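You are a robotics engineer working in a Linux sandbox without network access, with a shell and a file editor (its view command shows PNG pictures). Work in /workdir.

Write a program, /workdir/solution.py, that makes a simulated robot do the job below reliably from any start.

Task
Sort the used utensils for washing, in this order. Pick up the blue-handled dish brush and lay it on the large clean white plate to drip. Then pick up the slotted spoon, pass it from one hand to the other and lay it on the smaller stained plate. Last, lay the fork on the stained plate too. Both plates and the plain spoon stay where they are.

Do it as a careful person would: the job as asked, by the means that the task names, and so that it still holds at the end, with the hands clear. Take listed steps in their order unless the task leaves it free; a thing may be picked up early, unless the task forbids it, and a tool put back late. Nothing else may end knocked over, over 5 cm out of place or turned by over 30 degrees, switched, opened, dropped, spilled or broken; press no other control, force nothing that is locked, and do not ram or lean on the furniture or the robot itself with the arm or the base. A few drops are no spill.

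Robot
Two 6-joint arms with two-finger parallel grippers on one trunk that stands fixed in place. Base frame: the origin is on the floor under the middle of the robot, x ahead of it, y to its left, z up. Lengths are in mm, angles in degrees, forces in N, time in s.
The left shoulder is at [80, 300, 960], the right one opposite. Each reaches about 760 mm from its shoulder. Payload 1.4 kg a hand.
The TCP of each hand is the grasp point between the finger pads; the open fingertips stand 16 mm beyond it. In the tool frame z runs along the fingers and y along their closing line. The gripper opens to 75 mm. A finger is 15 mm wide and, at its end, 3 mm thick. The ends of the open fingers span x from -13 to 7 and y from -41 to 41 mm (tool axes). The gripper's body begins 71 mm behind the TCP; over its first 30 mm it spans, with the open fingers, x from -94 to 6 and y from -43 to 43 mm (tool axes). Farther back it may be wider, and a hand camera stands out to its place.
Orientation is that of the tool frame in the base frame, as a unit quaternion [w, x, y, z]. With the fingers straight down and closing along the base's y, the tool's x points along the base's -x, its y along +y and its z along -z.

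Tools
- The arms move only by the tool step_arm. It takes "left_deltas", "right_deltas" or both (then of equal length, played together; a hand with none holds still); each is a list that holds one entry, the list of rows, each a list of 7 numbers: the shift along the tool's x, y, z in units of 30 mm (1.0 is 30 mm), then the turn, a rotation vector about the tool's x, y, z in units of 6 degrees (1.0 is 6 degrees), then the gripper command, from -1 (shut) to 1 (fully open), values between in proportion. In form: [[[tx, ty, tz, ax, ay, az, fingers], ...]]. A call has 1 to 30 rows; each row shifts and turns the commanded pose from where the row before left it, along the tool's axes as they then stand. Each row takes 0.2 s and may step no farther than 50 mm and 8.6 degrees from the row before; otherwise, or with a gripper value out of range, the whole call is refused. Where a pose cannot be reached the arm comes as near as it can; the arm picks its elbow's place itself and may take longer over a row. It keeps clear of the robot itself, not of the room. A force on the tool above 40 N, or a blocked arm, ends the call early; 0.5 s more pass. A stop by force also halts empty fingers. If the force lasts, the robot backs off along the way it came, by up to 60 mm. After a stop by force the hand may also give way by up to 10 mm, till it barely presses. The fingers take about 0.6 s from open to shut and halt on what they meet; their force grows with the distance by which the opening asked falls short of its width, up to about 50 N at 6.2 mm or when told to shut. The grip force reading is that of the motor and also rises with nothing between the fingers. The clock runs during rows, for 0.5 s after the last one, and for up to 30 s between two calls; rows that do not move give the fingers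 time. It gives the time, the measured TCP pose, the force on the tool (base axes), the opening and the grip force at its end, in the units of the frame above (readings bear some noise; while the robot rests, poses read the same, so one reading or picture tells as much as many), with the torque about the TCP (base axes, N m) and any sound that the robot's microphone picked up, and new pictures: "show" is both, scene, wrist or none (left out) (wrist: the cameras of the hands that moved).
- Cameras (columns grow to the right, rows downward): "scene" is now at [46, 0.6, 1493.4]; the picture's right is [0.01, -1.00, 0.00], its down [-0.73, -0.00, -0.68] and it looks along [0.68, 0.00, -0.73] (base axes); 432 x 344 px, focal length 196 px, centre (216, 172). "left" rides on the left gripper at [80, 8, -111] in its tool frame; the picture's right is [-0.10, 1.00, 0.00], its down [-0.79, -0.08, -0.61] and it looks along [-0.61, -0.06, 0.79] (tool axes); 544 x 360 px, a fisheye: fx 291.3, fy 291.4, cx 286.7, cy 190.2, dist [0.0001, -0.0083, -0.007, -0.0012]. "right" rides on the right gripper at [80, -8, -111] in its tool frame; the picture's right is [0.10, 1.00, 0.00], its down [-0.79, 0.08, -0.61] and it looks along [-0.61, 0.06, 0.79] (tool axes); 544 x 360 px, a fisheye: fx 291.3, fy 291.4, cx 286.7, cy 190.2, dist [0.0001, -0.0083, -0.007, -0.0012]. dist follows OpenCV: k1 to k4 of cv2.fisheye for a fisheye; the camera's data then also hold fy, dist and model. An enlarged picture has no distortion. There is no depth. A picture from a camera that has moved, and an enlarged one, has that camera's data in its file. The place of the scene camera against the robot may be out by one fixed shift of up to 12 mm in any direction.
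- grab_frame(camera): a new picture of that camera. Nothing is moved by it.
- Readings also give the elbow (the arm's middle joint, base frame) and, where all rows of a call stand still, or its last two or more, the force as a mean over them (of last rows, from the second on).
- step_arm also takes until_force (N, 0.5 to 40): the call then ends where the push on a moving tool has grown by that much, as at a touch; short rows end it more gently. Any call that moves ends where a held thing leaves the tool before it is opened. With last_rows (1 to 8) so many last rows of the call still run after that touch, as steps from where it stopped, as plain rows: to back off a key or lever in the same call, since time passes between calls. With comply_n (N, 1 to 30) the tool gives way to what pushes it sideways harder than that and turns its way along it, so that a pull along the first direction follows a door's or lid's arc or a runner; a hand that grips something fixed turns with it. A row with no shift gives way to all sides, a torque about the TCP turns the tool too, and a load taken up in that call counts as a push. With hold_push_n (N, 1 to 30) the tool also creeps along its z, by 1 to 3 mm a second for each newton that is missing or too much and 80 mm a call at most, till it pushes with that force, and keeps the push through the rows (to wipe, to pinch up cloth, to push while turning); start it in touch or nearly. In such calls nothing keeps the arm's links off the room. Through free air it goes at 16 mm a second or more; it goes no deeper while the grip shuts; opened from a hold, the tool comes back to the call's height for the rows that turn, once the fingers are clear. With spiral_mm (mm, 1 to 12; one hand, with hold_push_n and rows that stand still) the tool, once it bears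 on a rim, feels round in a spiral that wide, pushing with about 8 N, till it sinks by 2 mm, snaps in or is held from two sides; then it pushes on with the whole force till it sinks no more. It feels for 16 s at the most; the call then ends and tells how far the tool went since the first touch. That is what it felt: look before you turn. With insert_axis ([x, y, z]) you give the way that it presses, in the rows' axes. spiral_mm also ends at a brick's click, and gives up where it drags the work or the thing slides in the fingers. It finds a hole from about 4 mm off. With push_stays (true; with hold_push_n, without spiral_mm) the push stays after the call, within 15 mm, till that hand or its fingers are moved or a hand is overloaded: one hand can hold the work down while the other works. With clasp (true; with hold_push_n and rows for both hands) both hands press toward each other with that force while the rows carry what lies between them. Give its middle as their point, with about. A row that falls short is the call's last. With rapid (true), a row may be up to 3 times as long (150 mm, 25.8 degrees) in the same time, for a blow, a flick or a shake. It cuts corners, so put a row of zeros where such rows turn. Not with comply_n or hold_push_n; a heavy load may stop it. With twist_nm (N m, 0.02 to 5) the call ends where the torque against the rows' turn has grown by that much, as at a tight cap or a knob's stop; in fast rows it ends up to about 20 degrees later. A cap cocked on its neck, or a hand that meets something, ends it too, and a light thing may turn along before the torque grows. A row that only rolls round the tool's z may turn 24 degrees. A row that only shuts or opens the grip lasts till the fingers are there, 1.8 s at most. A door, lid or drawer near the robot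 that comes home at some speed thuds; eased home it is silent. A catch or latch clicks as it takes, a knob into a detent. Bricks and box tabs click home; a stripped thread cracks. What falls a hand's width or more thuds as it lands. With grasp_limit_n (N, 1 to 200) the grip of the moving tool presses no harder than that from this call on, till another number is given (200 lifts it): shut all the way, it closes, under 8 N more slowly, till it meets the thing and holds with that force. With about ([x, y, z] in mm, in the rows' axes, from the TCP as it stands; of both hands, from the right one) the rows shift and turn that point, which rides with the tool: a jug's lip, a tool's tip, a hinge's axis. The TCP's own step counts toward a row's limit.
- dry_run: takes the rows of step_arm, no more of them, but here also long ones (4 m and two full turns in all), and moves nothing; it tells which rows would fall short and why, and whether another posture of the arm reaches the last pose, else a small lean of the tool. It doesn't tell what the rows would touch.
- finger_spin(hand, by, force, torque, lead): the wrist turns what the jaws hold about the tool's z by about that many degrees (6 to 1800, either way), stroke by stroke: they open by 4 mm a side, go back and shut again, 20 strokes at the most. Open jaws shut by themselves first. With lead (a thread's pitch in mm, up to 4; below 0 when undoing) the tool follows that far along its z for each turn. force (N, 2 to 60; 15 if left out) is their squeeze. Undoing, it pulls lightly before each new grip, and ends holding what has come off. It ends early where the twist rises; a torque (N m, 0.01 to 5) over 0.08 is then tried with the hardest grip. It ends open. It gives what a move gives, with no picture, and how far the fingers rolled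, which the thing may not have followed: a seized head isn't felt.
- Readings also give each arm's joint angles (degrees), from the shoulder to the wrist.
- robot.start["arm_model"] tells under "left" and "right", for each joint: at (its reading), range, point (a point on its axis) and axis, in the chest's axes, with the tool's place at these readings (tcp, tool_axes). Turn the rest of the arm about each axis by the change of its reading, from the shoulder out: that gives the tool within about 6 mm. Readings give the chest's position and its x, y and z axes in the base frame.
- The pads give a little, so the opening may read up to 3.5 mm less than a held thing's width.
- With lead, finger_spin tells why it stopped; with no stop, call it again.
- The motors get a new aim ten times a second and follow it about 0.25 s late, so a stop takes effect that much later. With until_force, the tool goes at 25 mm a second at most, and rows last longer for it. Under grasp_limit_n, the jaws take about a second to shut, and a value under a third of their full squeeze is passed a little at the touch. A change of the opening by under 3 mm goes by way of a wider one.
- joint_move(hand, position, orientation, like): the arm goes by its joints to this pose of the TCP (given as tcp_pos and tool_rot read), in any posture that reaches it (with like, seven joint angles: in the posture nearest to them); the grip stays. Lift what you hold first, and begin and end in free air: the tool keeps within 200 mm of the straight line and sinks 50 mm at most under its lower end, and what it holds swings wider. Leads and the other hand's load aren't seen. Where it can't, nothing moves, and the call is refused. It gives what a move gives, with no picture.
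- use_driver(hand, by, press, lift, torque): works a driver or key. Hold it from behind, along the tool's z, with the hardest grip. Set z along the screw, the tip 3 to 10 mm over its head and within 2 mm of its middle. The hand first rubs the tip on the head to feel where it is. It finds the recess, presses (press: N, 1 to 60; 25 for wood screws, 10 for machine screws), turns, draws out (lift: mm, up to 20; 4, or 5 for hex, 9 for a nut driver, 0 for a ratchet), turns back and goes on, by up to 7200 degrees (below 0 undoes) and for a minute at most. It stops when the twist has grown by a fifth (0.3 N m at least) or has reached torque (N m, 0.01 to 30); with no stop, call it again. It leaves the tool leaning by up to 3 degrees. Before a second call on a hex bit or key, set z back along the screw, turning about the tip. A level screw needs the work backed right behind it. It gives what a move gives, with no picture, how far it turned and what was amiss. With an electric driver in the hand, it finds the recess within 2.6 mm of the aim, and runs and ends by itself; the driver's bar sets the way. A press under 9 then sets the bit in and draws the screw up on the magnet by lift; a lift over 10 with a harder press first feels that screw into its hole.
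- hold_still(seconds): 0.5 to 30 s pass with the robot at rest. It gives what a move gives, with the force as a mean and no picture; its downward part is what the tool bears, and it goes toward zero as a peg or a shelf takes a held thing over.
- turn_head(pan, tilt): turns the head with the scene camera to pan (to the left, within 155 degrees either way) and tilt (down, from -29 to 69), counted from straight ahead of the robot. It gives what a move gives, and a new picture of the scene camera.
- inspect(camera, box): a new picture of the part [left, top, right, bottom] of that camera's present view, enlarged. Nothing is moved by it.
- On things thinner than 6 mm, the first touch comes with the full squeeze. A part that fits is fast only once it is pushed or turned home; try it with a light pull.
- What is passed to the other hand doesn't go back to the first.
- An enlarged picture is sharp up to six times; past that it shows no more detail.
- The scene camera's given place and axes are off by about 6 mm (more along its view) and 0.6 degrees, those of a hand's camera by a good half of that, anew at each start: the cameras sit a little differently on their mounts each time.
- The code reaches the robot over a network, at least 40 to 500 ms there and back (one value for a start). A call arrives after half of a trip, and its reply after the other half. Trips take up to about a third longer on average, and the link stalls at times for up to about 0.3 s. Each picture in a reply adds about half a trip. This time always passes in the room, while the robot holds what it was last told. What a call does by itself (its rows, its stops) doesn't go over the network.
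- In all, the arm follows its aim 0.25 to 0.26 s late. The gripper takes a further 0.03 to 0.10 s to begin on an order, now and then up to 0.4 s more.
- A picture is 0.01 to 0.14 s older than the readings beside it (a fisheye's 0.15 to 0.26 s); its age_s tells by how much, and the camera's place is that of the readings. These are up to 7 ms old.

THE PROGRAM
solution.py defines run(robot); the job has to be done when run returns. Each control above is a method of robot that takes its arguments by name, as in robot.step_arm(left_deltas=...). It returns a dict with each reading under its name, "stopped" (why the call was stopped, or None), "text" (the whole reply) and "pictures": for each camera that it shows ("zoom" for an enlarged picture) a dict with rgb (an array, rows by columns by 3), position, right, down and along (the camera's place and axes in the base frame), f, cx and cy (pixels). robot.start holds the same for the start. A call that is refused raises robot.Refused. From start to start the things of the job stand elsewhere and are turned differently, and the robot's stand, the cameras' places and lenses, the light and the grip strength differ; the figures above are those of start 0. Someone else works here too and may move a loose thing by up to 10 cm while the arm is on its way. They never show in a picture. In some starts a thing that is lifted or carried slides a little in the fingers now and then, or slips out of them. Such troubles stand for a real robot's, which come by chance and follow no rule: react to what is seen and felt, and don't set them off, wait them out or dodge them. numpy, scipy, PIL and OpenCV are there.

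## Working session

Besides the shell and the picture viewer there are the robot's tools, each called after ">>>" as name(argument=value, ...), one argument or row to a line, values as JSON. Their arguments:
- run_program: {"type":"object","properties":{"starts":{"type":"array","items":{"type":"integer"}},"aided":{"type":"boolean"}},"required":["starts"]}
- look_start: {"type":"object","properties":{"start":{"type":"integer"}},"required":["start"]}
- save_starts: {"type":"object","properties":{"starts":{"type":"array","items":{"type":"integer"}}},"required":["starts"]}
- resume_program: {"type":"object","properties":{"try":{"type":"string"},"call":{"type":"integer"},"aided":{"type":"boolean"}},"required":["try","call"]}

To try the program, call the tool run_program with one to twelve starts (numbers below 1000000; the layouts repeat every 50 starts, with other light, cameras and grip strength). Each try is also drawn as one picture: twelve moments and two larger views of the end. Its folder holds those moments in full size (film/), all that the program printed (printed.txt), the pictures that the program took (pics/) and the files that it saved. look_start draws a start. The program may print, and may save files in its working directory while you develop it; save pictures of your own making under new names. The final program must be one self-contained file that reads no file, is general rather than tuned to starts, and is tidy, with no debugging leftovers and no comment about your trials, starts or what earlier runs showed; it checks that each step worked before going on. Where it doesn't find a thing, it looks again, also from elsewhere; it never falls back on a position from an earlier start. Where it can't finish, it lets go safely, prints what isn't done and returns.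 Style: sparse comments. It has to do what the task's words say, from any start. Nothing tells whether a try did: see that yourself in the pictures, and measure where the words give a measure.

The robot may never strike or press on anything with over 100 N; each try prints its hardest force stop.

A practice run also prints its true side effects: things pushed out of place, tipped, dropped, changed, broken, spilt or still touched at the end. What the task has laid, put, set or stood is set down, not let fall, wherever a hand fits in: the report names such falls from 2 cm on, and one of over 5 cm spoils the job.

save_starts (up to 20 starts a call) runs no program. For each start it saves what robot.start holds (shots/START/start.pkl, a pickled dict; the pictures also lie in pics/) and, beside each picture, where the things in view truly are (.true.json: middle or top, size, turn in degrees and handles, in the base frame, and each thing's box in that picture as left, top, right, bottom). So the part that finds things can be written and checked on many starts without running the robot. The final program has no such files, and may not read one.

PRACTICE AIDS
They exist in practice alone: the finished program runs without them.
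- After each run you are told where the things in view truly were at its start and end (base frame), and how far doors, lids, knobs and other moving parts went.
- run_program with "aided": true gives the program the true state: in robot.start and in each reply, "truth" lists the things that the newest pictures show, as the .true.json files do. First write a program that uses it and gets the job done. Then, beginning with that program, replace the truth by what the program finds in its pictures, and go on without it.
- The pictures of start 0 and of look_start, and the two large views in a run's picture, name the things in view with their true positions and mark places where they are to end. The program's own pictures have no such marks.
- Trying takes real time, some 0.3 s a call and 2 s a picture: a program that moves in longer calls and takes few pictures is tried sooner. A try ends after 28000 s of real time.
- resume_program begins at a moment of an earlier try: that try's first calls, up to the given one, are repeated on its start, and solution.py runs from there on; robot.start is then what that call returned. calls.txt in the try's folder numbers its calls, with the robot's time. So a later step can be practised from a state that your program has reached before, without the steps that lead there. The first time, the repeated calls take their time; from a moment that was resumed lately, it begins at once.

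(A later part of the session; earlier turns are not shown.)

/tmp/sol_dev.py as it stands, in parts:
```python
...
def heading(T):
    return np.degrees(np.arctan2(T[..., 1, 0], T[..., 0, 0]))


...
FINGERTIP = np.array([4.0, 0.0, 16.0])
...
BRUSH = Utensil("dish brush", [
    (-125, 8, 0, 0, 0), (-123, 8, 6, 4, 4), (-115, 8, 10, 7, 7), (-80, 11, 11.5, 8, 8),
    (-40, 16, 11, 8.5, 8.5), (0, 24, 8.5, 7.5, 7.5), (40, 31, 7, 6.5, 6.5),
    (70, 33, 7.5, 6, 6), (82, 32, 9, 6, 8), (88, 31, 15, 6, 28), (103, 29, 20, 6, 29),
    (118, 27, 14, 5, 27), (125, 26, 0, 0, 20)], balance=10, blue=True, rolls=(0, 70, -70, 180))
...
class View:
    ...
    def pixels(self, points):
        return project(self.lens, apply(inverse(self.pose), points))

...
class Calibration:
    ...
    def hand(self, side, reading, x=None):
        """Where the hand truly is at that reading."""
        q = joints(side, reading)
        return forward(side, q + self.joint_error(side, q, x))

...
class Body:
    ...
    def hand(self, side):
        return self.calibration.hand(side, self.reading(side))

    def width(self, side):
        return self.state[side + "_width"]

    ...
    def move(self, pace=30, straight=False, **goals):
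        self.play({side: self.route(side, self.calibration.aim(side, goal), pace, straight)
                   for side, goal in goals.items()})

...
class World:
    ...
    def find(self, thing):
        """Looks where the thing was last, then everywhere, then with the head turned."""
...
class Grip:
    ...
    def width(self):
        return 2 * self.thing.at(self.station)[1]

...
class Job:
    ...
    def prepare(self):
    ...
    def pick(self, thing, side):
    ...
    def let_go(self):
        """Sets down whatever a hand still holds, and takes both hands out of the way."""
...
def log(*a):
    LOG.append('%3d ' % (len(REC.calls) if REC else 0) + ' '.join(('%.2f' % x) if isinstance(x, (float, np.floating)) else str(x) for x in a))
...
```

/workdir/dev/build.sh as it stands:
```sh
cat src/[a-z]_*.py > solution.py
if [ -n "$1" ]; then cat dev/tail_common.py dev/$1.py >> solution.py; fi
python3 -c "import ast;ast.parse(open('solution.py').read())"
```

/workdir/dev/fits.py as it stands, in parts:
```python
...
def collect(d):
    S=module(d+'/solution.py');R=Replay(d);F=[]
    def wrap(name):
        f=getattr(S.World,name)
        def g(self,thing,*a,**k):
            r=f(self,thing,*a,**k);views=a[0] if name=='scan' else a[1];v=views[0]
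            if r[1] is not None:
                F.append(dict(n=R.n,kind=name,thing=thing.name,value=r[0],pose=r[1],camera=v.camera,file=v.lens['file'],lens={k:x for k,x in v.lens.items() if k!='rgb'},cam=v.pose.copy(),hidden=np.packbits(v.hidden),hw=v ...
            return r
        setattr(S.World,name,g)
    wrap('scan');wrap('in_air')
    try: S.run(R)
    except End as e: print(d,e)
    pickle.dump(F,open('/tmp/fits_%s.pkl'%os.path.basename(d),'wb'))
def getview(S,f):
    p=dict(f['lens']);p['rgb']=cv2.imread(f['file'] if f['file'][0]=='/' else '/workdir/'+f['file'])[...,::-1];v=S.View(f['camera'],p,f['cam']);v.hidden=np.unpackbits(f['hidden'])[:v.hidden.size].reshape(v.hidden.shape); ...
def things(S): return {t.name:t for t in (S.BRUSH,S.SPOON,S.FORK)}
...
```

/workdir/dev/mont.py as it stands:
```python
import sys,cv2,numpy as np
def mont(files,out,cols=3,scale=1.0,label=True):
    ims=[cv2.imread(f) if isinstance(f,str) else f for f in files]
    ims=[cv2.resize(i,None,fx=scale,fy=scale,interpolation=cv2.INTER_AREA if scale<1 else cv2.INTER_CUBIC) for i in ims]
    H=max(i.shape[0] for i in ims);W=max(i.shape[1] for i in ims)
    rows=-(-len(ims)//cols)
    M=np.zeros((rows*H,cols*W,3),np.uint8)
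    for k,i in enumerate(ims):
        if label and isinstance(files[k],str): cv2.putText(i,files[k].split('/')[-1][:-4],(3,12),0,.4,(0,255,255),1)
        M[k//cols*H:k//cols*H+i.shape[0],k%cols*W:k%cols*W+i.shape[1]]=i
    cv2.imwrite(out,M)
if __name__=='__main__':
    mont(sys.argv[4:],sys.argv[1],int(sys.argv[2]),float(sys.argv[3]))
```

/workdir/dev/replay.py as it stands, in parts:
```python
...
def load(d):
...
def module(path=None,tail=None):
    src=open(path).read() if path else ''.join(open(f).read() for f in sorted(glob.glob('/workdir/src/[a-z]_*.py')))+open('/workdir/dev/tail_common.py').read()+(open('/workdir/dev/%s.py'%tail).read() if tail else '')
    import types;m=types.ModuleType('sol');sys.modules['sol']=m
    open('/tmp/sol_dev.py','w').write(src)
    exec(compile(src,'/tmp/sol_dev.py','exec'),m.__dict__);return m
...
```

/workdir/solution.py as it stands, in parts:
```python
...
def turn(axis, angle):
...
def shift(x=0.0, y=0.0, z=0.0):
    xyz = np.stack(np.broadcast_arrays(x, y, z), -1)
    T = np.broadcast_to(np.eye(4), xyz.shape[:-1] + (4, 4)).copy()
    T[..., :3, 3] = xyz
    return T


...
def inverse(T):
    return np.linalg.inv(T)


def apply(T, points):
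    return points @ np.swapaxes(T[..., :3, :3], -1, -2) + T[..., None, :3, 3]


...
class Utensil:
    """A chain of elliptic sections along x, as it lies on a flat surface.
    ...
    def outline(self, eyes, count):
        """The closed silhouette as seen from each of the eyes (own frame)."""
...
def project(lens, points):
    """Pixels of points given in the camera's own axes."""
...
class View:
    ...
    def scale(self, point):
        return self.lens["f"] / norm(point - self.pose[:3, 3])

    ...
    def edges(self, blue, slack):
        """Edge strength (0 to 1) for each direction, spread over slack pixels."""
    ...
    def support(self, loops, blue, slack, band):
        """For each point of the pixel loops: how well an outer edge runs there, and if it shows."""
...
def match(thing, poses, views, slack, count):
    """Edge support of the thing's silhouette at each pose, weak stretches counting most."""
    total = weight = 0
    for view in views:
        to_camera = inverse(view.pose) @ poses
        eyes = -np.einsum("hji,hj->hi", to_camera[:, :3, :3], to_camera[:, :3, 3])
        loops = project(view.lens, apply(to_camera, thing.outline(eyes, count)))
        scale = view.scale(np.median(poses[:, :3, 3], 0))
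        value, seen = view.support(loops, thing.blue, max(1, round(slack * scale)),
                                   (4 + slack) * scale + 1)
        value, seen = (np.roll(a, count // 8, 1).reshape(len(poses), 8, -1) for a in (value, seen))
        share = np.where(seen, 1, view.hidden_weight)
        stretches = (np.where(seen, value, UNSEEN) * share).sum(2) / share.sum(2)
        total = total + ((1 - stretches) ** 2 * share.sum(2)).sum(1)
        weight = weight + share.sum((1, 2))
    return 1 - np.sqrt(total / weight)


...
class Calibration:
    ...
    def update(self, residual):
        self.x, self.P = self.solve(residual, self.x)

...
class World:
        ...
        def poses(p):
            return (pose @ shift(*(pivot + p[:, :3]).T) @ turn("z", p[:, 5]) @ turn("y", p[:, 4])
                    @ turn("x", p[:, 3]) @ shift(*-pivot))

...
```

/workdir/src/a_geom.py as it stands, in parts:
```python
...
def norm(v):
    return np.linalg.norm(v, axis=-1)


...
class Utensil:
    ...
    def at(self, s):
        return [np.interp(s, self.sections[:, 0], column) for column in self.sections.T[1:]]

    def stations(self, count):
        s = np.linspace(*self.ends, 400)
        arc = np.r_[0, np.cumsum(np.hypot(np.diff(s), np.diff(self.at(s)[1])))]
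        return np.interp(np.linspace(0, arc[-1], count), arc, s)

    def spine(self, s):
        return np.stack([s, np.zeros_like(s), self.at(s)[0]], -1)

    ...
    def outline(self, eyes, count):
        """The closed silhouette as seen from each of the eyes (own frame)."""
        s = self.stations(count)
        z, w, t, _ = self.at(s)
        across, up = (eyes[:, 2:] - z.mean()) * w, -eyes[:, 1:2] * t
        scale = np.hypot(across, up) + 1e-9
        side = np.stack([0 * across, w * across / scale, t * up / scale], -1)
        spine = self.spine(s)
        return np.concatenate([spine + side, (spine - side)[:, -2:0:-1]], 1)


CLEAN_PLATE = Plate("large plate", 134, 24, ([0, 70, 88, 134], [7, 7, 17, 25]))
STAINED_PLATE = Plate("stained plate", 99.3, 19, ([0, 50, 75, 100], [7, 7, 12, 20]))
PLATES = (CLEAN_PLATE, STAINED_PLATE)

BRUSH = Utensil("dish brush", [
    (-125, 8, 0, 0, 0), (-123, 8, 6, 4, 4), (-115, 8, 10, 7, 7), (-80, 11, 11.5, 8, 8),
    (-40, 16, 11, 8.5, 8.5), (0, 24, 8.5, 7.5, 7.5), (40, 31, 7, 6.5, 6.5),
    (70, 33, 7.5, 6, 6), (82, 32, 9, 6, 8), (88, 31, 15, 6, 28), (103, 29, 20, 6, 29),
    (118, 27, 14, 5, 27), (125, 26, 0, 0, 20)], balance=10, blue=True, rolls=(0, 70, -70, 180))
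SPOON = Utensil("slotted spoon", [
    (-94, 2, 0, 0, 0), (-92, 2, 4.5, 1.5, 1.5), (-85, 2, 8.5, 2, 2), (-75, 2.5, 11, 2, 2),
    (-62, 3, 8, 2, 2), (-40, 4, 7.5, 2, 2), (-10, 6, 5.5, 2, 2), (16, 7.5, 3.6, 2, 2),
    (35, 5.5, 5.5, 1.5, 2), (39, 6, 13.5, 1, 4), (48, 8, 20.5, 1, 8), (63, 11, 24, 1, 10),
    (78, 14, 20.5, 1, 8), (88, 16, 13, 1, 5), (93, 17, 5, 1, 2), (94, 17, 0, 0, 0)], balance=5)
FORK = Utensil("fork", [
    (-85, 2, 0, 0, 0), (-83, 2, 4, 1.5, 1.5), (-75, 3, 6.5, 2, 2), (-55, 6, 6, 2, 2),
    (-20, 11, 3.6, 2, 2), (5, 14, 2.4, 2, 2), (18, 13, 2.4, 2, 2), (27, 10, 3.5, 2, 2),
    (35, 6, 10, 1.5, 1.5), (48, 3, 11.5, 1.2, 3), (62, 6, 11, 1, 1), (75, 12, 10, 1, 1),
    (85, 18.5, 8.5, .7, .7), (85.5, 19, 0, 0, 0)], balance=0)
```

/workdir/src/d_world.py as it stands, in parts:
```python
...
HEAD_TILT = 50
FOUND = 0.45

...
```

View /workdir/dev/v.png

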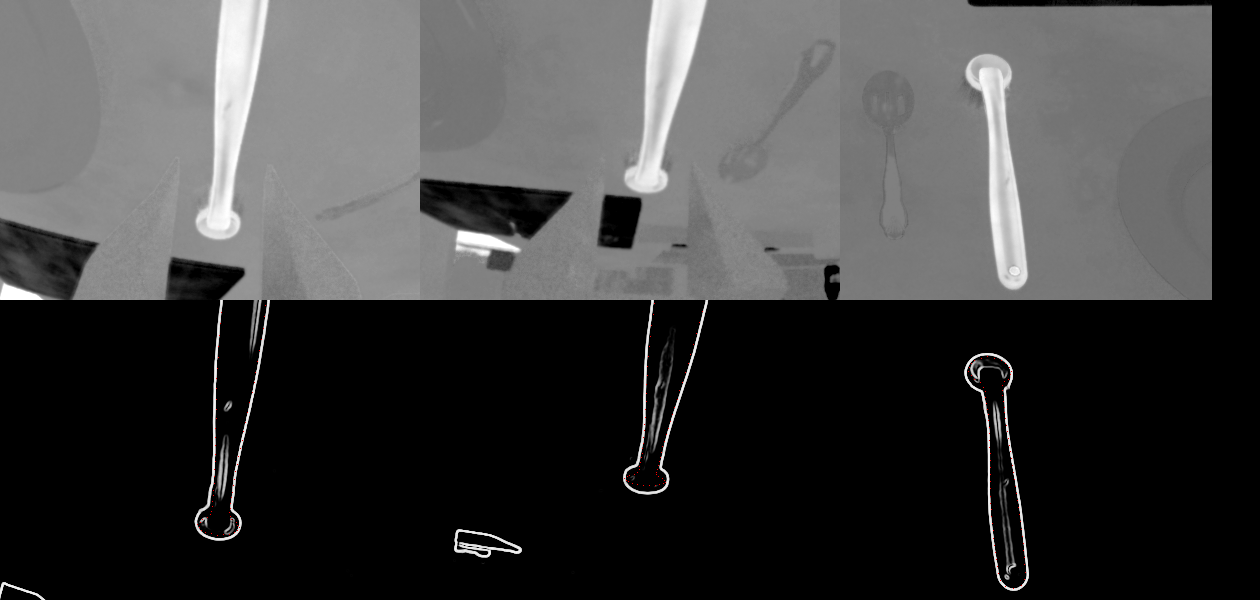

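```bash
cd /workdir; python3 - <<'EOF'
p='src/a_geom.py';s=open(p).read()
old=s[s.index("        s = self.stations(count)\n        z, w, t, _"):s.index("\n\nCLEAN_PLATE =")]
new='''        s = self.stations(count)
        s = np.r_[s, s[-2:0:-1]]
        loop = spine = np.float32(self.spine(s))
        radii = np.float32(np.c_[0 * s, np.transpose(self.at(s)[1:3])])
        for _ in range(2):
            along = np.roll(loop, -1, -2) - np.roll(loop, 1, -2)
            normal = np.cross(np.float32(eyes[:, None]) - spine, along) * radii
            loop = spine + radii * normal / (norm(normal)[..., None] + 1e-6)
        return loop
'''
s=s.replace(old,new)
s=s.replace("(-125, 8, 0, 0, 0)","(-125, 8, 0, 2, 2)").replace("(88, 31, 15, 6, 28), (103, 29, 20, 6, 29),\n    (118, 27, 14, 5, 27), (125, 26, 0, 0, 20)]","(88, 31, 16, 6, 28), (96, 30, 20, 6, 29), (105, 29, 21, 6, 29),\n    (114, 28, 19, 5, 28), (121, 27, 13, 5, 27), (126, 26, 0, 5, 20)]")
s=s.replace("(-94, 2, 0, 0, 0)","(-94, 2, 0, 1, 1)").replace("(94, 17, 0, 0, 0)","(94, 17, 0, 1, 1)").replace("(-85, 2, 0, 0, 0)","(-85, 2, 0, 1, 1)")
open(p,'w').write(s)
p='src/d_world.py';s=open(p).read()
s=s.replace("FOUND = 0.45","FOUND = 0.35");open(p,'w').write(s)
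EOF
sh dev/build.sh t_full
```

```text
(no output)
```

>>> run_program(
  starts=[1,2,3,4],
  aided=true,
)

```text
start 1: the program ran to its end; ended at 235 s after 176 calls; force stops 0; side effects: none; picture: runs/010_start1/film.png
truly, at the start (base frame, mm): dish brush middle [616.0, -130.0, 888.0], turned 0.0 degrees; dinner plate middle [555.0, -356.0, 880.0], turned -17.0 degrees; slotted spoon middle [636.0, -40.0, 878.0], turned 0.0 degrees; used plate middle [487.0, 211.0, 878.0], turned 79.0 degrees; fork middle [523.0, 461.0, 878.0], turned 134.0 degrees; top bench drawer unit drawer middle [568.0, 200.0, 744.0], slid to 0.0 (shut 0.0, open 475.0)
truly, at the end (base frame, mm): dish brush middle [564.0, -358.0, 908.0], turned -9.0 degrees; dinner plate middle [555.0, -356.0, 880.0], turned -17.0 degrees; slotted spoon middle [485.0, 196.0, 890.0], turned 165.0 degrees; used plate middle [487.0, 211.0, 878.0], turned 79.0 degrees; fork middle [498.0, 235.0, 888.0], turned 161.0 degrees
truly, parts that move: top bench drawer unit drawer slides from 0 (shut) to 475 (open) mm: 0 at the start, 0 to 0 on the way, 0 at the end; second bench drawer unit drawer slides from 0 (shut) to 475 (open) mm: 0 at the start, 0 to 0 on the way, 0 at the end; third bench drawer unit drawer slides from 0 (shut) to 475 (open) mm: 0 at the start, 0 to 0 on the way, 0 at the end; main switch turns from 0 (shut) to 90 (open) degrees: 0 at the start, 0 to 0 on the way, 0 at the end; belt switch turns from 0 (shut) to 50 (open) degrees: 0 at the start, 0 to 0 on the way, 0 at the end; green wash button slides from 0 (shut) to 4 (open) mm: -0 at the start, -0 to -0 on the way, -0 at the end; red stop button slides from 0 (shut) to 4 (open) mm: -0 at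 the start, -0 to -0 on the way, -0 at the end

start 2: the program ran to its end; ended at 295 s after 183 calls; force stops 0; side effects: none; picture: runs/010_start2/film.png
truly, at the start (base frame, mm): dish brush middle [626.0, -130.0, 888.0], turned 0.0 degrees; dinner plate middle [563.0, -374.0, 880.0], turned -48.0 degrees; slotted spoon middle [574.0, 27.0, 878.0], turned 167.0 degrees; used plate middle [540.0, 199.0, 878.0], turned 83.0 degrees; fork middle [507.0, 354.0, 878.0], turned -179.0 degrees; top bench drawer unit drawer middle [568.0, 200.0, 744.0], slid to 0.0 (shut 0.0, open 475.0)
truly, at the end (base frame, mm): dish brush middle [571.0, -374.0, 908.0], turned -9.0 degrees; dinner plate middle [563.0, -374.0, 880.0], turned -48.0 degrees; slotted spoon middle [552.0, 215.0, 890.0], turned -9.0 degrees; used plate middle [540.0, 199.0, 878.0], turned 83.0 degrees; fork middle [537.0, 181.0, 888.0], turned 165.0 degrees
truly, parts that move: top bench drawer unit drawer slides from 0 (shut) to 475 (open) mm: 0 at the start, 0 to 0 on the way, 0 at the end; second bench drawer unit drawer slides from 0 (shut) to 475 (open) mm: 0 at the start, 0 to 0 on the way, 0 at the end; red stop button slides from 0 (shut) to 4 (open) mm: -0 at the start, -0 to -0 on the way, -0 at the end; green wash button slides from 0 (shut) to 4 (open) mm: -0 at the start, -0 to -0 on the way, -0 at the end; belt switch turns from 0 (shut) to 50 (open) degrees: 0 at the start, 0 to 0 on the way, 0 at the end; third bench drawer unit drawer slides from 0 (shut) to 475 (open) mm: 0 at the start, 0 to 0 on the way, 0 at the end; main switch turns from 0 (shut) to 90 (open) degrees: 0 at the start, 0 to 0 on the way, 0 at the end

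start 3: the program ran to its end; ended at 284 s after 196 calls; force stops 0; side effects: none; picture: runs/010_start3/film.png
truly, at the start (base frame, mm): dish brush middle [616.0, -160.0, 888.0], turned 4.0 degrees; dinner plate middle [508.0, -385.0, 880.0], turned 96.0 degrees; slotted spoon middle [648.0, -38.0, 878.0], turned -4.0 degrees; used plate middle [631.0, 148.0, 878.0], turned -81.0 degrees; fork middle [505.0, 319.0, 878.0], turned -14.0 degrees; top bench drawer unit drawer middle [668.0, 200.0, 744.0], slid to 0.0 (shut 0.0, open 475.0); left bench cupboard door middle [469.0, -233.0, 491.0], turned to 0.0 degrees (shut 0.0, open 108.0)
truly, at the end (base frame, mm): dish brush middle [513.0, -385.0, 908.0], turned -13.0 degrees; dinner plate middle [508.0, -385.0, 880.0], turned 96.0 degrees; slotted spoon middle [642.0, 165.0, 890.0], turned 165.0 degrees; used plate middle [632.0, 148.0, 878.0], turned -82.0 degrees; fork middle [630.0, 123.0, 886.0], turned -21.0 degrees
truly, parts that move: top bench drawer unit drawer slides from 0 (shut) to 475 (open) mm: 0 at the start, 0 to 0 on the way, 0 at the end; left bench cupboard door turns from 0 (shut) to 108 (open) degrees: 0 at the start, 0 to 0 on the way, 0 at the end; second bench drawer unit drawer slides from 0 (shut) to 475 (open) mm: 0 at the start, 0 to 0 on the way, 0 at the end; red stop button slides from 0 (shut) to 4 (open) mm: -0 at the start, -0 to -0 on the way, -0 at the end; right bench cupboard door turns from 0 (shut) to 108 (open) degrees: 0 at the start, 0 to 0 on the way, 0 at the end; green wash button slides from 0 (shut) to 4 (open) mm: -0 at the start, -0 to -0 on the way, -0 at the end; third bench drawer unit drawer slides from 0 (shut) to 475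 (open) mm: 0 at the start, 0 to 0 on the way, 0 at the end; belt switch turns from 0 (shut) to 50 (open) degrees: 0 at the start, 0 to 0 on the way, 0 at the end
slotted spoon: the right hand does not hold the slotted spoon

start 4: the program ran to its end; ended at 314 s after 181 calls; force stops 0; side effects: none; picture: runs/010_start4/film.png
truly, at the start (base frame, mm): dish brush middle [449.0, -180.0, 887.0], turned 0.0 degrees; dinner plate middle [497.0, -442.0, 880.0], turned -15.0 degrees; slotted spoon middle [449.0, -73.0, 878.0], turned -29.0 degrees; used plate middle [489.0, 142.0, 878.0], turned -15.0 degrees; fork middle [522.0, 323.0, 878.0], turned -21.0 degrees; top bench drawer unit drawer middle [618.0, 150.0, 744.0], slid to 0.0 (shut 0.0, open 475.0); left bench cupboard door middle [419.0, -283.0, 491.0], turned to 0.0 degrees (shut 0.0, open 108.0); second bench drawer unit drawer middle [618.0, 150.0, 609.0], slid to 0.0 (shut 0.0, open 475.0)
truly, at the end (base frame, mm): dish brush middle [504.0, -444.0, 908.0], turned -19.0 degrees; dinner plate middle [497.0, -442.0, 880.0], turned -15.0 degrees; slotted spoon middle [497.0, 158.0, 890.0], turned 160.0 degrees; used plate middle [489.0, 142.0, 878.0], turned -15.0 degrees; fork middle [488.0, 125.0, 886.0], turned -15.0 degrees
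truly, parts that move: top bench drawer unit drawer slides from 0 (shut) to 475 (open) mm: 0 at the start, 0 to 0 on the way, 0 at the end; left bench cupboard door turns from 0 (shut) to 108 (open) degrees: 0 at the start, 0 to 0 on the way, 0 at the end; second bench drawer unit drawer slides from 0 (shut) to 475 (open) mm: 0 at the start, 0 to 0 on the way, 0 at the end; right bench cupboard door turns from 0 (shut) to 108 (open) degrees: 0 at the start, 0 to 0 on the way, 0 at the end; third bench drawer unit drawer slides from 0 (shut) to 475 (open) mm: 0 at the start, 0 to 0 on the way, 0 at the end
```

```bash
cd /workdir; ls runs | tail -8; grep -n -B9 -A8 SETBACK runs/010_start3/log.txt | cut -c1-150; for n in 1 2 4; do echo == $n; grep -E "touch|lies_on|!|refound" runs/010_start$n/log.txt | head -12 | cut -c1-110; done
```

```text
008_start6
008_start7
009_start0
009_start1
010_start1
010_start2
010_start3
010_start4
16- 76 find dish brush 0.70
17- 76 lies_on dish brush [128.3 122.7   6.9]
18- 78 find slotted spoon 0.76
19- 78 choose slotted spoon [-60.   0.  39.   0.] 1.50
20- 82 follow slotted spoon 0.69 [-1.9  0.2  0.3] -0.54
21- 84 follow slotted spoon 0.63 [-2.  -1.5  0. ] 0.50
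22- 94 touch True [2.6 1.4 0.3]
23- 95 hold right 20.70 15.91
24- 96 hold right 0.40 15.91
25: 96 SETBACK slotted spoon: the right hand does not hold the slotted spoon
26-102 find slotted spoon 0.74
27-102 choose slotted spoon [-60.   0.  39.   0.] 1.50
28-106 follow slotted spoon 0.67 [-3.4  0.5  0.3] -0.29
29-108 follow slotted spoon 0.61 [ 1.2 -1.3  0. ] 0.06
30-115 touch True [ 4.3  2.2 -0.2]
31-116 hold right 19.60 15.91
32-117 hold right 19.60 15.91
33-117 passing 1.20 [500.8  22.  917.4] 90.00
== 1
 75 lay touch True [ 3.7 -1.1 -0.9]
 80 lies_on dish brush [124.  126.9  10.9]
 98 touch True [3.  0.6 1.1]
131 lay touch True [1.7 0.1 0. ]
136 lies_on slotted spoon [96.5 94.8 16.7]
148 touch True [0.2 0.2 1. ]
165 lay touch True [ 1.6 -0.4 -1.3]
170 lies_on fork [90.5 87.7 24.7]
172 lies_on dish brush [123.9 127.   11. ]
174 lies_on slotted spoon [100.3  90.8  15.5]
176 lies_on fork [90.9 87.2 24.5]
== 2
 67 lay touch True [ 1.2 -1.2 10.2]
 72 lies_on dish brush [125.  125.9  10. ]
 87 touch True [1.3 0.7 4. ]
133 lay touch True [ 7.  -0.4 -5. ]
138 lies_on slotted spoon [ 86.8 105.   23. ]
156 touch True [ 2.5  0.7 -1.9]
172 lay touch True [ 0.6 -0.3 -1.2]
177 lies_on fork [87.9 87.7 19.5]
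179 lies_on dish brush [125.5 125.4   9.6]
181 lies_on slotted spoon [ 87.  104.8  22.9]
183 lies_on fork [87.9 87.8 19.6]
== 4
 78 lay touch True [ 0.8 -0.4 -0.1]
 83 lies_on dish brush [125.6 125.3   9.4]
 96 touch True [0.2 0.2 2.7]
133 lay touch True [ 0.7 -0.8  1.5]
138 lies_on slotted spoon [98.2 93.9 18.4]
155 touch True [ 1.4 -0.2 -0.5]
170 lay touch True [ 1.5 -0.1  2.5]
175 lies_on fork [87.5 87.7 18.5]
177 lies_on dish brush [125.9 125.    9. ]
179 lies_on slotted spoon [98.7 93.4 18.6]
181 lies_on fork [88.2 87.  18.6]
```

```bash
cd /workdir; (python3 dev/fits.py runs/010_start1 runs/010_start2 & python3 dev/fits.py runs/010_start3 runs/010_start4; wait) > /dev/null; ls /tmp/fits_*
```

```text
/tmp/fits_009_start0.pkl
/tmp/fits_009_start1.pkl
/tmp/fits_010_start1.pkl
/tmp/fits_010_start2.pkl
/tmp/fits_010_start3.pkl
/tmp/fits_010_start4.pkl
```

```bash
cd /workdir; cat > dev/calls.py <<'EOF'
import sys,pickle,numpy as np
d=sys.argv[1];a,b=int(sys.argv[2]),int(sys.argv[3]);side=sys.argv[4];name=sys.argv[5] if len(sys.argv)>5 else None
start,calls=pickle.load(open('runs/%s/rec.pkl'%d,'rb'))
for i in range(a-1,b):
    n,k,r=calls[i]
    t=[(t['centre'],t['yaw'],t['tilt']) for t in r.get('truth') or [] if name and name in t['name']]
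    print(i+1,n[:5],r.get('time'),len(k.get(side+'_deltas',[[]])[0]),r.get(side+'_tcp_pos'),'F',r.get(side+'_ft_force'),'w',r.get(side+'_width'),r.get(side+'_gripper_force'),r['stopped'] or '',*t)
EOF
python3 dev/calls.py 010_start3 84 98 right spoon; python3 dev/calls.py 010_start3 108 118 right spoon; python3 -c "
import pickle
s,c=pickle.load(open('runs/010_start3/rec.pkl','rb'));print(c[95][2]['text'][:300])"; grep -h "hold right" runs/010_start[124]/log.txt | awk '$5<16.2 && $5>15.7' | head -8
```

```text
84 grab_ None 0 None F None w None None  ([648.0, -38.0, 878.0], -4.0, 0)
85 step_ 124.1 2 [583.1, -26.9, 912.4] F [3.6, 2.9, 1.7] w 41.4 0.0  ([648.0, -38.0, 878.0], -4.0, 0)
86 step_ 125.1 2 [578.4, -28.6, 895.2] F [9.0, 5.3, 2.5] w 41.3 0.0  ([648.0, -38.0, 878.0], -4.0, 0)
87 step_ 126.3 3 [578.9, -28.9, 903.3] F [-2.7, -0.6, -1.0] w 41.6 0.0  ([648.0, -38.0, 878.0], -4.0, 0)
88 step_ 127.3 2 [579.7, -28.6, 908.0] F [-4.1, -3.2, -1.8] w 41.6 0.1  ([648.0, -38.0, 878.0], -4.0, 0)
89 step_ 128.5 3 [580.9, -28.0, 906.9] F [1.3, 1.0, 2.2] w 41.6 0.0  ([648.0, -38.0, 878.0], -4.0, 0)
90 step_ 129.5 2 [581.1, -27.7, 903.1] F [1.3, 1.2, 2.0] w 41.6 0.1  ([648.0, -38.0, 878.0], -4.0, 0)
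91 step_ 130.4 2 [581.3, -27.9, 899.7] F [1.2, 0.9, 1.1] w 41.6 0.1  ([648.0, -38.0, 878.0], -4.0, 0)
92 step_ 131.4 2 [581.3, -27.7, 895.8] F [0.4, 0.3, 1.8] w 41.6 0.0  ([648.0, -38.0, 878.0], -4.0, 0)
93 step_ 132.4 2 [581.9, -27.4, 894.5] F [1.9, 1.9, 3.2] w 41.6 0.5  ([648.0, -38.0, 878.0], -4.0, 0)
94 step_ 133.4 2 [581.9, -27.2, 894.2] F [4.0, 3.5, 4.7] w 41.4 0.2  ([648.0, -38.0, 878.0], -4.0, 0)
95 step_ 135.2 5 [583.4, -27.9, 894.7] F [-3.7, -1.9, 2.0] w 20.7 53.0  ([649.0, -38.0, 878.0], -5.0, 0)
96 step_ 137.6 9 [581.6, -28.2, 945.3] F [-0.7, 0.3, 0.7] w 0.4 41.0  ([631.0, -37.0, 878.0], 5.0, 0)
97 step_ 139.4 5 [582.8, -27.3, 946.2] F [3.0, 1.3, 0.9] w 20.1 0.0  ([631.0, -37.0, 878.0], 5.0, 0)
98 step_ 140.8 4 [583.0, -26.2, 976.9] F [-7.2, -5.5, -2.6] w 20.1 0.0  ([631.0, -37.0, 878.0], 5.0, 0)
108 grab_ None 0 None F None w None None  ([631.0, -37.0, 878.0], 5.0, 0)
109 step_ 162.2 2 [563.0, -39.1, 906.7] F [-5.8, -2.5, -1.0] w 41.9 0.0  ([631.0, -37.0, 878.0], 5.0, 0)
110 step_ 163.4 3 [566.7, -37.1, 905.4] F [0.3, 0.5, 1.8] w 41.9 0.0  ([631.0, -37.0, 878.0], 5.0, 0)
111 step_ 164.4 2 [567.2, -36.5, 902.7] F [-0.9, 0.9, 2.2] w 41.9 0.1  ([631.0, -37.0, 878.0], 5.0, 0)
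112 step_ 165.4 2 [567.1, -36.7, 897.7] F [0.2, -0.1, 2.7] w 41.9 0.2  ([631.0, -37.0, 878.0], 5.0, 0)
113 step_ 166.3 2 [567.0, -36.8, 894.8] F [0.2, -0.2, 2.5] w 41.9 0.4  ([631.0, -37.0, 878.0], 5.0, 0)
114 step_ 167.3 2 [567.2, -36.9, 894.5] F [1.9, 2.0, 5.2] w 41.9 0.1  ([631.0, -37.0, 878.0], 5.0, 0)
115 step_ 168.3 2 [566.9, -36.8, 894.2] F [0.5, 1.9, 6.5] w 41.9 0.3  ([631.0, -37.0, 878.0], 5.0, 0)
116 step_ 170.1 5 [569.2, -35.9, 894.5] F [-0.3, 0.5, 4.0] w 19.6 53.2  ([632.0, -36.0, 878.0], 4.0, 1)
117 step_ 172.5 9 [565.9, -37.8, 931.4] F [0.5, 0.6, -2.1] w 19.6 53.1  ([628.0, -37.0, 910.0], 4.0, 3)
118 step_ 178.5 27 [503.8, -36.3, 942.6] F [-0.9, 0.8, -0.4] w 18.8 52.9  ([504.0, 23.0, 916.0], 91.0, 9)
time: 137.6
left_tcp_pos: [176.8, 551.7, 1062.1]
left_tool_rot: [0.11, -0.531, 0.837, 0.068]
left_ft_force: [-0.3, 1.7, 0.4]
left_mean force: [0.57, 0.71, 0.43]
left_ft_torque: [-0.02, -0.02, -0.02]
left_width: 75.0
left_gripper_force: 0.1
left_joint angles: [-65.2, -0.1, 0.0, 84.9, 80.3, 89.7, -0.4
 99 hold right 20.10 15.91
100 hold right 20.10 15.91
106 hold right 19.60 15.91
113 hold right 19.50 15.73
 97 hold right 20.60 15.91
 98 hold right 20.60 15.91
103 hold right 20.50 15.91
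```

```bash
cd /workdir; cat > dev/shape2.py <<'EOF'
import sys;sys.path.insert(0,'dev')
from fits import *
from mont import mont
S=module();name=sys.argv[1];th=things(S)[name]
F=[f for p in sorted(glob.glob('/tmp/fits_*.pkl')) for f in pickle.load(open(p,'rb')) if f['thing']==name and not f['big'] and f['value']>.28]
seen=set();sel=[]
rng=np.random.default_rng(1)
wr=[f for f in F if f['camera']!='scene'];sc=[f for f in F if f['camera']=='scene']
sel=[wr[i] for i in rng.permutation(len(wr))[:20]]+[sc[i] for i in rng.permutation(len(sc))[:22]]
V=[];P=[f['pose'] for f in sel];P0=list(P)
for f in sel:
    v=getview(S,f);sl=max(1,round(.5*v.scale(f['pose'][:3,3])))
    e0=v.edges(th.blue,0)
    e1=np.array([cv2.GaussianBlur(m,(0,0),.9*sl)*(1+.35*sl) for m in e0]).astype(np.float16)
    v._edges={(th.blue,0):(e0*.3).astype(np.float16)};v._edges.update({(th.blue,k):e1 for k in range(1,9)});v.rgb=None;V.append(v)
def U(sec): return S.Utensil(name,sec,th.balance,th.blue)
def val(u,v,poses):
    tc=S.inverse(v.pose)@poses;eyes=-np.einsum("hji,hj->hi",tc[:,:3,:3],tc[:,:3,3])
    loops=S.project(v.lens,S.apply(tc,u.outline(eyes,121)));a,seen=v.support(loops,th.blue,1,5*v.scale(poses[0,:3,3]))
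    return (a.astype(float)*seen).sum(1)/seen.sum(1)
sec=th.sections.copy();sec0=sec.copy()
def total(sec):
    u=U(sec);d=sec-sec0
    return np.mean([val(u,v,p[None])[0] for v,p in zip(V,P)])-2e-4*(d[:,1:4]**2).sum()-3e-4*(np.diff(d[:,1])**2).sum()-1e-4*(d[:,0]**2).sum()
sp=np.array([3,3,2,1.5,1.5,1.5]);X=np.zeros((len(V),6))
def mk(k,p): return P0[k]@S.shift(*p[:,:3].T)@S.turn('z',p[:,5])@S.turn('y',p[:,4])@S.turn('x',p[:,3])
for it in range(4):
    u=U(sec)
    for k,v in enumerate(V):
        for sc_ in (.5,.3,.2,.1):
            p=X[k]+rng.normal(size=(60,6))*sp*sc_*[1,.5,1,1,1,.5];p[0]=X[k]
            X[k]=p[np.argmax(val(u,v,mk(k,p))-.004*((p/sp)**2).sum(1))]
        P[k]=mk(k,X[k][None])[0]
    best=total(sec);print(it,round(best,3),flush=True)
    for i in range(len(sec)):
        for j in (2,1,3,0):
            if (j==2 and i in (0,len(sec)-1)): continue
            for d in (1,-1):
                while True:
                    t=sec.copy();t[i,j]+=d*(.5 if j==2 else 1)
                    if t[i,j]<(.5 if j else -999) or (np.diff(t[:,0])<.4).any(): break
                    x=total(t)
                    if x<=best+1e-5: break
                    best,sec=x,t
print(best,'mean pose offset',X.mean(0));print(', '.join('(%g, %g, %g, %g, %g)'%tuple(r) for r in sec))
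EOF
(python3 dev/shape2.py "slotted spoon" > /tmp/o1 & python3 dev/shape2.py "dish brush" > /tmp/o2; wait); python3 dev/shape2.py fork > /tmp/o3; cat /tmp/o1 /tmp/o2 /tmp/o3; ls -ld --time-style=full-iso runs/010*/ runs/010*/solution.py | cut -c30-
```

```text
0 0.652
1 0.683
2 0.688
3 0.69
0.6899686357671146 mean pose offset [-0.1 -0.1  0.2  0.1 -0.3 -0. ]
(-94, 2, 0, 1, 1), (-92, 2, 4.5, 1.5, 1.5), (-85, 2, 8.5, 2, 2), (-75, 2.5, 11, 2, 2), (-59, 3, 8, 2, 2), (-39, 4, 7.5, 2, 2), (-10, 6, 5, 1, 2), (15, 6.5, 3.6, 2, 2), (35, 5.5, 6.5, 0.5, 2), (39, 6, 15, 1, 4), (48, 8, 21, 1, 8), (64, 11, 24, 1, 10), (78, 14, 20.5, 1, 8), (88, 16, 13.5, 1, 5), (93, 17, 5, 1, 2), (94, 17, 0, 1, 1)
0 0.595
1 0.861
2 0.875
3 0.88
0.8819569682436256 mean pose offset [ 0.   0.1  0.9  0.1  0.1 -0.2]
(-125, 8, 0, 1, 2), (-123, 8, 6, 4, 4), (-114, 8, 11.5, 7, 7), (-78, 11, 12.5, 7, 8), (-39, 16, 12, 8.5, 8.5), (1, 24, 9, 7.5, 7.5), (38, 31, 8, 5.5, 6.5), (70, 32, 9.5, 7, 6), (80, 30, 12.5, 6, 8), (88, 30, 19, 9, 28), (97, 29, 20, 7, 29), (105, 28, 20.5, 6, 29), (114, 28, 18.5, 6, 28), (121, 27, 14, 6, 27), (126, 26, 0, 5, 20)
0 0.635
1 0.659
2 0.667
3 0.671
0.6714047009922036 mean pose offset [ 0.2  0.1  0.1 -0.2  0.2  0. ]
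(-85, 2, 0, 1, 1), (-83, 2, 4, 1.5, 1.5), (-75, 3, 6.5, 2, 2), (-55, 6, 6, 2, 2), (-20, 10, 3.6, 2, 2), (6, 13, 1.9, 1, 2), (17, 12, 2.4, 1, 2), (27, 10, 3.5, 2, 2), (35, 6, 10, 1.5, 1.5), (48, 3, 11.5, 1.2, 3), (62, 6, 11, 1, 1), (75, 12, 10, 1, 1), (85, 18.5, 8.5, 0.7, 0.7), (85.5, 19, 0, 0, 0)
6 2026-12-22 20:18:02.395614616 +0000 runs/010_start1/
2 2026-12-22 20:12:38.961226355 +0000 runs/010_start1/solution.py
6 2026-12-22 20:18:48.415612650 +0000 runs/010_start2/
2 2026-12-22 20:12:38.854869224 +0000 runs/010_start2/solution.py
6 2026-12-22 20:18:39.355613037 +0000 runs/010_start3/
2 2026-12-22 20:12:39.063677337 +0000 runs/010_start3/solution.py
6 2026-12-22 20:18:49.975612583 +0000 runs/010_start4/
2 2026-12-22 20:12:37.668224397 +0000 runs/010_start4/solution.py
```

```bash
cd /workdir; python3 - <<'EOF'
p='src/a_geom.py';s=open(p).read()
s=s[:s.index("BRUSH = Utensil(")]+'''BRUSH = Utensil("dish brush", [
    (-125, 8, 0, 1, 2), (-123, 8, 6, 4, 4), (-114, 8, 11.5, 7, 7), (-78, 11, 12.5, 7, 8),
    (-39, 16, 12, 8.5, 8.5), (1, 24, 9, 7.5, 7.5), (38, 31, 8, 5.5, 6.5), (70, 32, 9.5, 7, 6),
    (80, 30, 12.5, 6, 8), (88, 30, 19, 9, 29), (97, 29, 20, 7, 29), (105, 28, 20.5, 6, 28),
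    (114, 28, 18.5, 6, 28), (121, 27, 14, 6, 27), (126, 26, 0, 5, 20)],
    balance=10, blue=True, rolls=(0, 70, -70, 180))
SPOON = Utensil("slotted spoon", [
    (-94, 2, 0, 1, 1), (-92, 2, 4.5, 1.5, 1.5), (-85, 2, 8.5, 2, 2), (-75, 2.5, 11, 2, 2),
    (-59, 3, 8, 2, 2), (-39, 4, 7.5, 2, 2), (-10, 6, 5, 1, 2), (15, 6.5, 3.6, 2, 2),
    (35, 5.5, 6.5, 0.5, 2), (39, 6, 15, 1, 4), (48, 8, 21, 1, 8), (64, 11, 24, 1, 10),
    (78, 14, 20.5, 1, 8), (88, 16, 13.5, 1, 5), (93, 17, 5, 1, 2), (94, 17, 0, 1, 1)], balance=5)
FORK = Utensil("fork", [
    (-85, 2, 0, 1, 1), (-83, 2, 4, 1.5, 1.5), (-75, 3, 6.5, 2, 2), (-55, 6, 6, 2, 2),
    (-20, 10, 3.6, 2, 2), (6, 13, 2, 1, 2), (17, 12, 2.4, 1, 2), (27, 10, 3.5, 2, 2),
    (35, 6, 10, 1.5, 1.5), (48, 3, 11.5, 1.2, 3), (62, 6, 11, 1, 1), (75, 12, 10, 1, 1),
    (85, 18.5, 8.5, 0.7, 0.7), (85.5, 19, 0, 0, 0)], balance=0)
'''
open(p,'w').write(s)
import sys;sys.path.insert(0,'dev')
from fits import *
from mont import mont
S=module();ims=[]
F=[f for r in ('010_start3','010_start4') for f in pickle.load(open('/tmp/fits_%s.pkl'%r,'rb')) if f['thing']=='slotted spoon' and not f['big']]
for f in [F[2],[f for f in F if f['camera']=='right'][1],[f for f in F if f['kind']=='in_air'][0]]:
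    v=getview(S,f);ss,yy=np.meshgrid(np.arange(-100,100,.2),np.arange(-26,26,.2))
    uv=v.pixels(S.apply(f['pose'],np.c_[ss.ravel(),yy.ravel(),S.SPOON.at(ss.ravel())[0]])).reshape(*ss.shape,2).astype(np.float32)
    im=cv2.remap(v.rgb[...,::-1].astype(np.uint8),uv[...,0],uv[...,1],cv2.INTER_CUBIC)
    for s_ in range(-100,100,20): cv2.putText(im,'|%d'%s_,((s_+100)*5,14),0,.45,(0,0,255),1)
    ims.append(im[:210])
mont(ims,'dev/v.png',1,1)
EOF
```

```text
(no output)
```

View /workdir/dev/v.png

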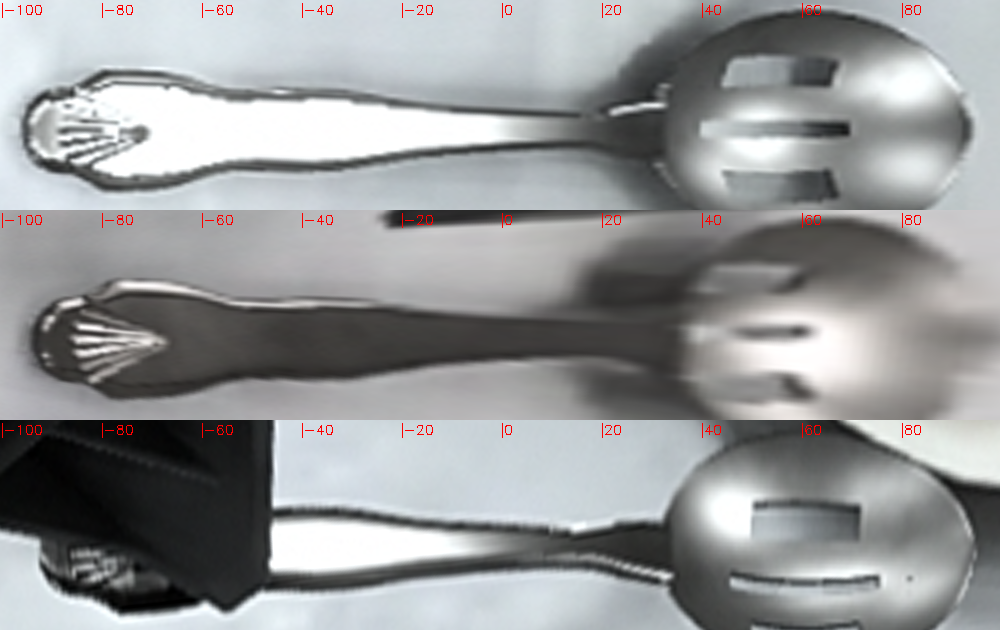

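```bash
cd /workdir; cat > dev/lag.py <<'EOF'
import sys,pickle,numpy as np
from scipy.spatial.transform import Rotation as R
np.set_printoptions(precision=1,suppress=True)
d=sys.argv[1];a,b=int(sys.argv[2]),int(sys.argv[3]);side=sys.argv[4]
start,calls=pickle.load(open('runs/%s/rec.pkl'%d,'rb'))
p=np.array(start[side+'_tcp_pos']);w,x,y,z=start[side+'_tool_rot'];M=R.from_quat([x,y,z,w]);m=p.copy()
for i,(n,k,r) in enumerate(calls):
    if side+'_deltas' not in k: continue
    p0,m0=p.copy(),m
    for row in k[side+'_deltas'][0]: p=p+M.apply(np.array(row[:3])*30);M=M*R.from_rotvec(np.array(row[3:6])*6,degrees=True)
    m=np.array(r[side+'_tcp_pos'])
    if a<=i+1<=b: print(i+1,len(k[side+'_deltas'][0]),'cmd',p-p0,'went',m-m0,'lag',m-p)
EOF
python3 dev/lag.py 010_start3 79 96 right; echo; python3 dev/lag.py 010_start2 112 135 left
cat > dev/t_grip.py <<'EOF'
def main(robot):
    j=Job(robot);j.prepare();b=j.body;w=j.world
    w.find(BRUSH);P=w.find(SPOON);flip=0 if abs(heading(P))<90 else 180
    for s,lean in ((-60,39),(-50,39),(-42,42),(-34,42),(-42,39),(-50,42)) if flip==0 else ((14,39),(6,39),(22,39),(14,33),(14,45)):
        j.planner.choose=lambda *a:np.array([s,flip,lean,0.])
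        try:
            w.find(SPOON);g=j.pick(SPOON,'right');o=[]
            def t():
                robot.grab_frame(camera='scene');T=robot.truth['slotted spoon']
                o.append('w%.1f tilt %d s %.0f'%(b.width('right'),T['tilt'],apply(inverse(shift(*T['centre'])@turn('z',T['yaw']))@b.hand('right'),FINGERTIP[None])[0,0]))
            t();h=b.hand('right');b.move(20,right=shift(-80,0,0)@h@turn('z',0));t();b.state=robot.hold_still(seconds=15);t();b.move(20,right=h);t()
            log('RESULT',s,lean,*o)
        except Setback as e: log('RESULT',s,lean,e)
        j.let_go()
EOF
sh dev/build.sh t_grip
```

```text
79 30 cmd [ 390.7  440.  -100.3] went [388.3 439.  -94.1] lag [-1.6 -1.4  3.5]
80 5 cmd [-14.7  84.9 -14.1] went [-10.4  85.  -11.7] lag [ 2.7 -1.3  5.9]
83 6 cmd [ 27.4   1.5 -36.6] went [ 21.    2.5 -38.4] lag [-3.7 -0.3  4.1]
85 2 cmd [ 1.7 -2.1 -8.9] went [ 5.7 -0.6 -2.3] lag [ 0.3  1.2 10.6]
86 2 cmd [-3.9 -1.7 -6.3] went [ -4.7  -1.7 -17.2] lag [-0.4  1.2 -0.2]
87 3 cmd [ 0.9  0.1 10.6] went [ 0.5 -0.3  8.1] lag [-0.9  0.8 -2.7]
88 2 cmd [0.4 0.3 2.4] went [0.8 0.3 4.7] lag [-0.5  0.8 -0.4]
89 3 cmd [ 0.   0.  -8.3] went [ 1.2  0.6 -1.1] lag [0.7 1.4 6.8]
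90 2 cmd [ 0. -0. -4.] went [ 0.2  0.3 -3.8] lag [0.9 1.7 7. ]
91 2 cmd [ 0. -0. -4.] went [ 0.2 -0.2 -3.4] lag [1.1 1.5 7.6]
92 2 cmd [ 0. -0. -4.] went [ 0.   0.2 -3.9] lag [1.1 1.7 7.7]
93 2 cmd [ 0. -0. -4.] went [ 0.6  0.3 -1.3] lag [ 1.7  2.  10.4]
94 2 cmd [ 0. -0. -4.] went [ 0.   0.2 -0.3] lag [ 1.7  2.2 14.1]
95 5 cmd [0. 0. 0.] went [ 1.5 -0.7  0.5] lag [ 3.2  1.5 14.6]
96 9 cmd [ 3.1  1.4 64.2] went [-1.8 -0.3 50.6] lag [-1.7 -0.2  1. ]

112 2 cmd [ 0.2 -0.5  2. ] went [-0.3 -0.5  0.1] lag [-1.4  1.6 -5.3]
113 5 cmd [0. 0. 0.] went [0.6 0.2 0.2] lag [-0.8  1.8 -5.1]
119 25 cmd [-46.3 140.4   4.5] went [-49.6 139.    2.4] lag [-4.2  0.3 -7.3]
123 8 cmd [  8.1  32.5 -23.9] went [  8.7  32.  -15.9] lag [-3.6 -0.2  0.8]
124 2 cmd [ 3.3 -0.1 -1.1] went [-0.6  0.6 -5.3] lag [-7.5  0.5 -3.4]
125 2 cmd [ 3.9 -0.7  4.2] went [ 5.2 -0.7  3.5] lag [-6.2  0.5 -4.2]
126 2 cmd [ 0.  -0.  -5.3] went [ 0.8 -0.3 -1.5] lag [-5.4  0.2 -0.4]
127 2 cmd [ 0. -0. -3.] went [ 1.8 -0.6 -1.2] lag [-3.6 -0.4  1.4]
128 2 cmd [ 0. -0. -3.] went [-0.5  0.3 -3.5] lag [-4.1 -0.1  0.9]
129 2 cmd [ 0. -0. -3.] went [ 0.5  0.  -2.7] lag [-3.6 -0.1  1.2]
130 2 cmd [ 0. -0. -3.] went [-0.2 -0.1 -3.5] lag [-3.8 -0.2  0.7]
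131 2 cmd [-0.  0. -3.] went [ 1.2  0.2 -2.3] lag [-2.6 -0.   1.4]
132 2 cmd [ 0. -0. -3.] went [ 0.8 -0.3 -0.4] lag [-1.8 -0.3  4. ]
133 2 cmd [ 0. -0. -3.] went [ 1.2  0.  -0.8] lag [-0.6 -0.3  6.2]
134 5 cmd [ 0. -0.  0.] went [ 0.9 -0.5 -0.7] lag [ 0.3 -0.8  5.5]
135 6 cmd [ 0.2 -0.8 69.5] went [-2.   0.3 57.3] lag [-1.9  0.3 -6.7]
```

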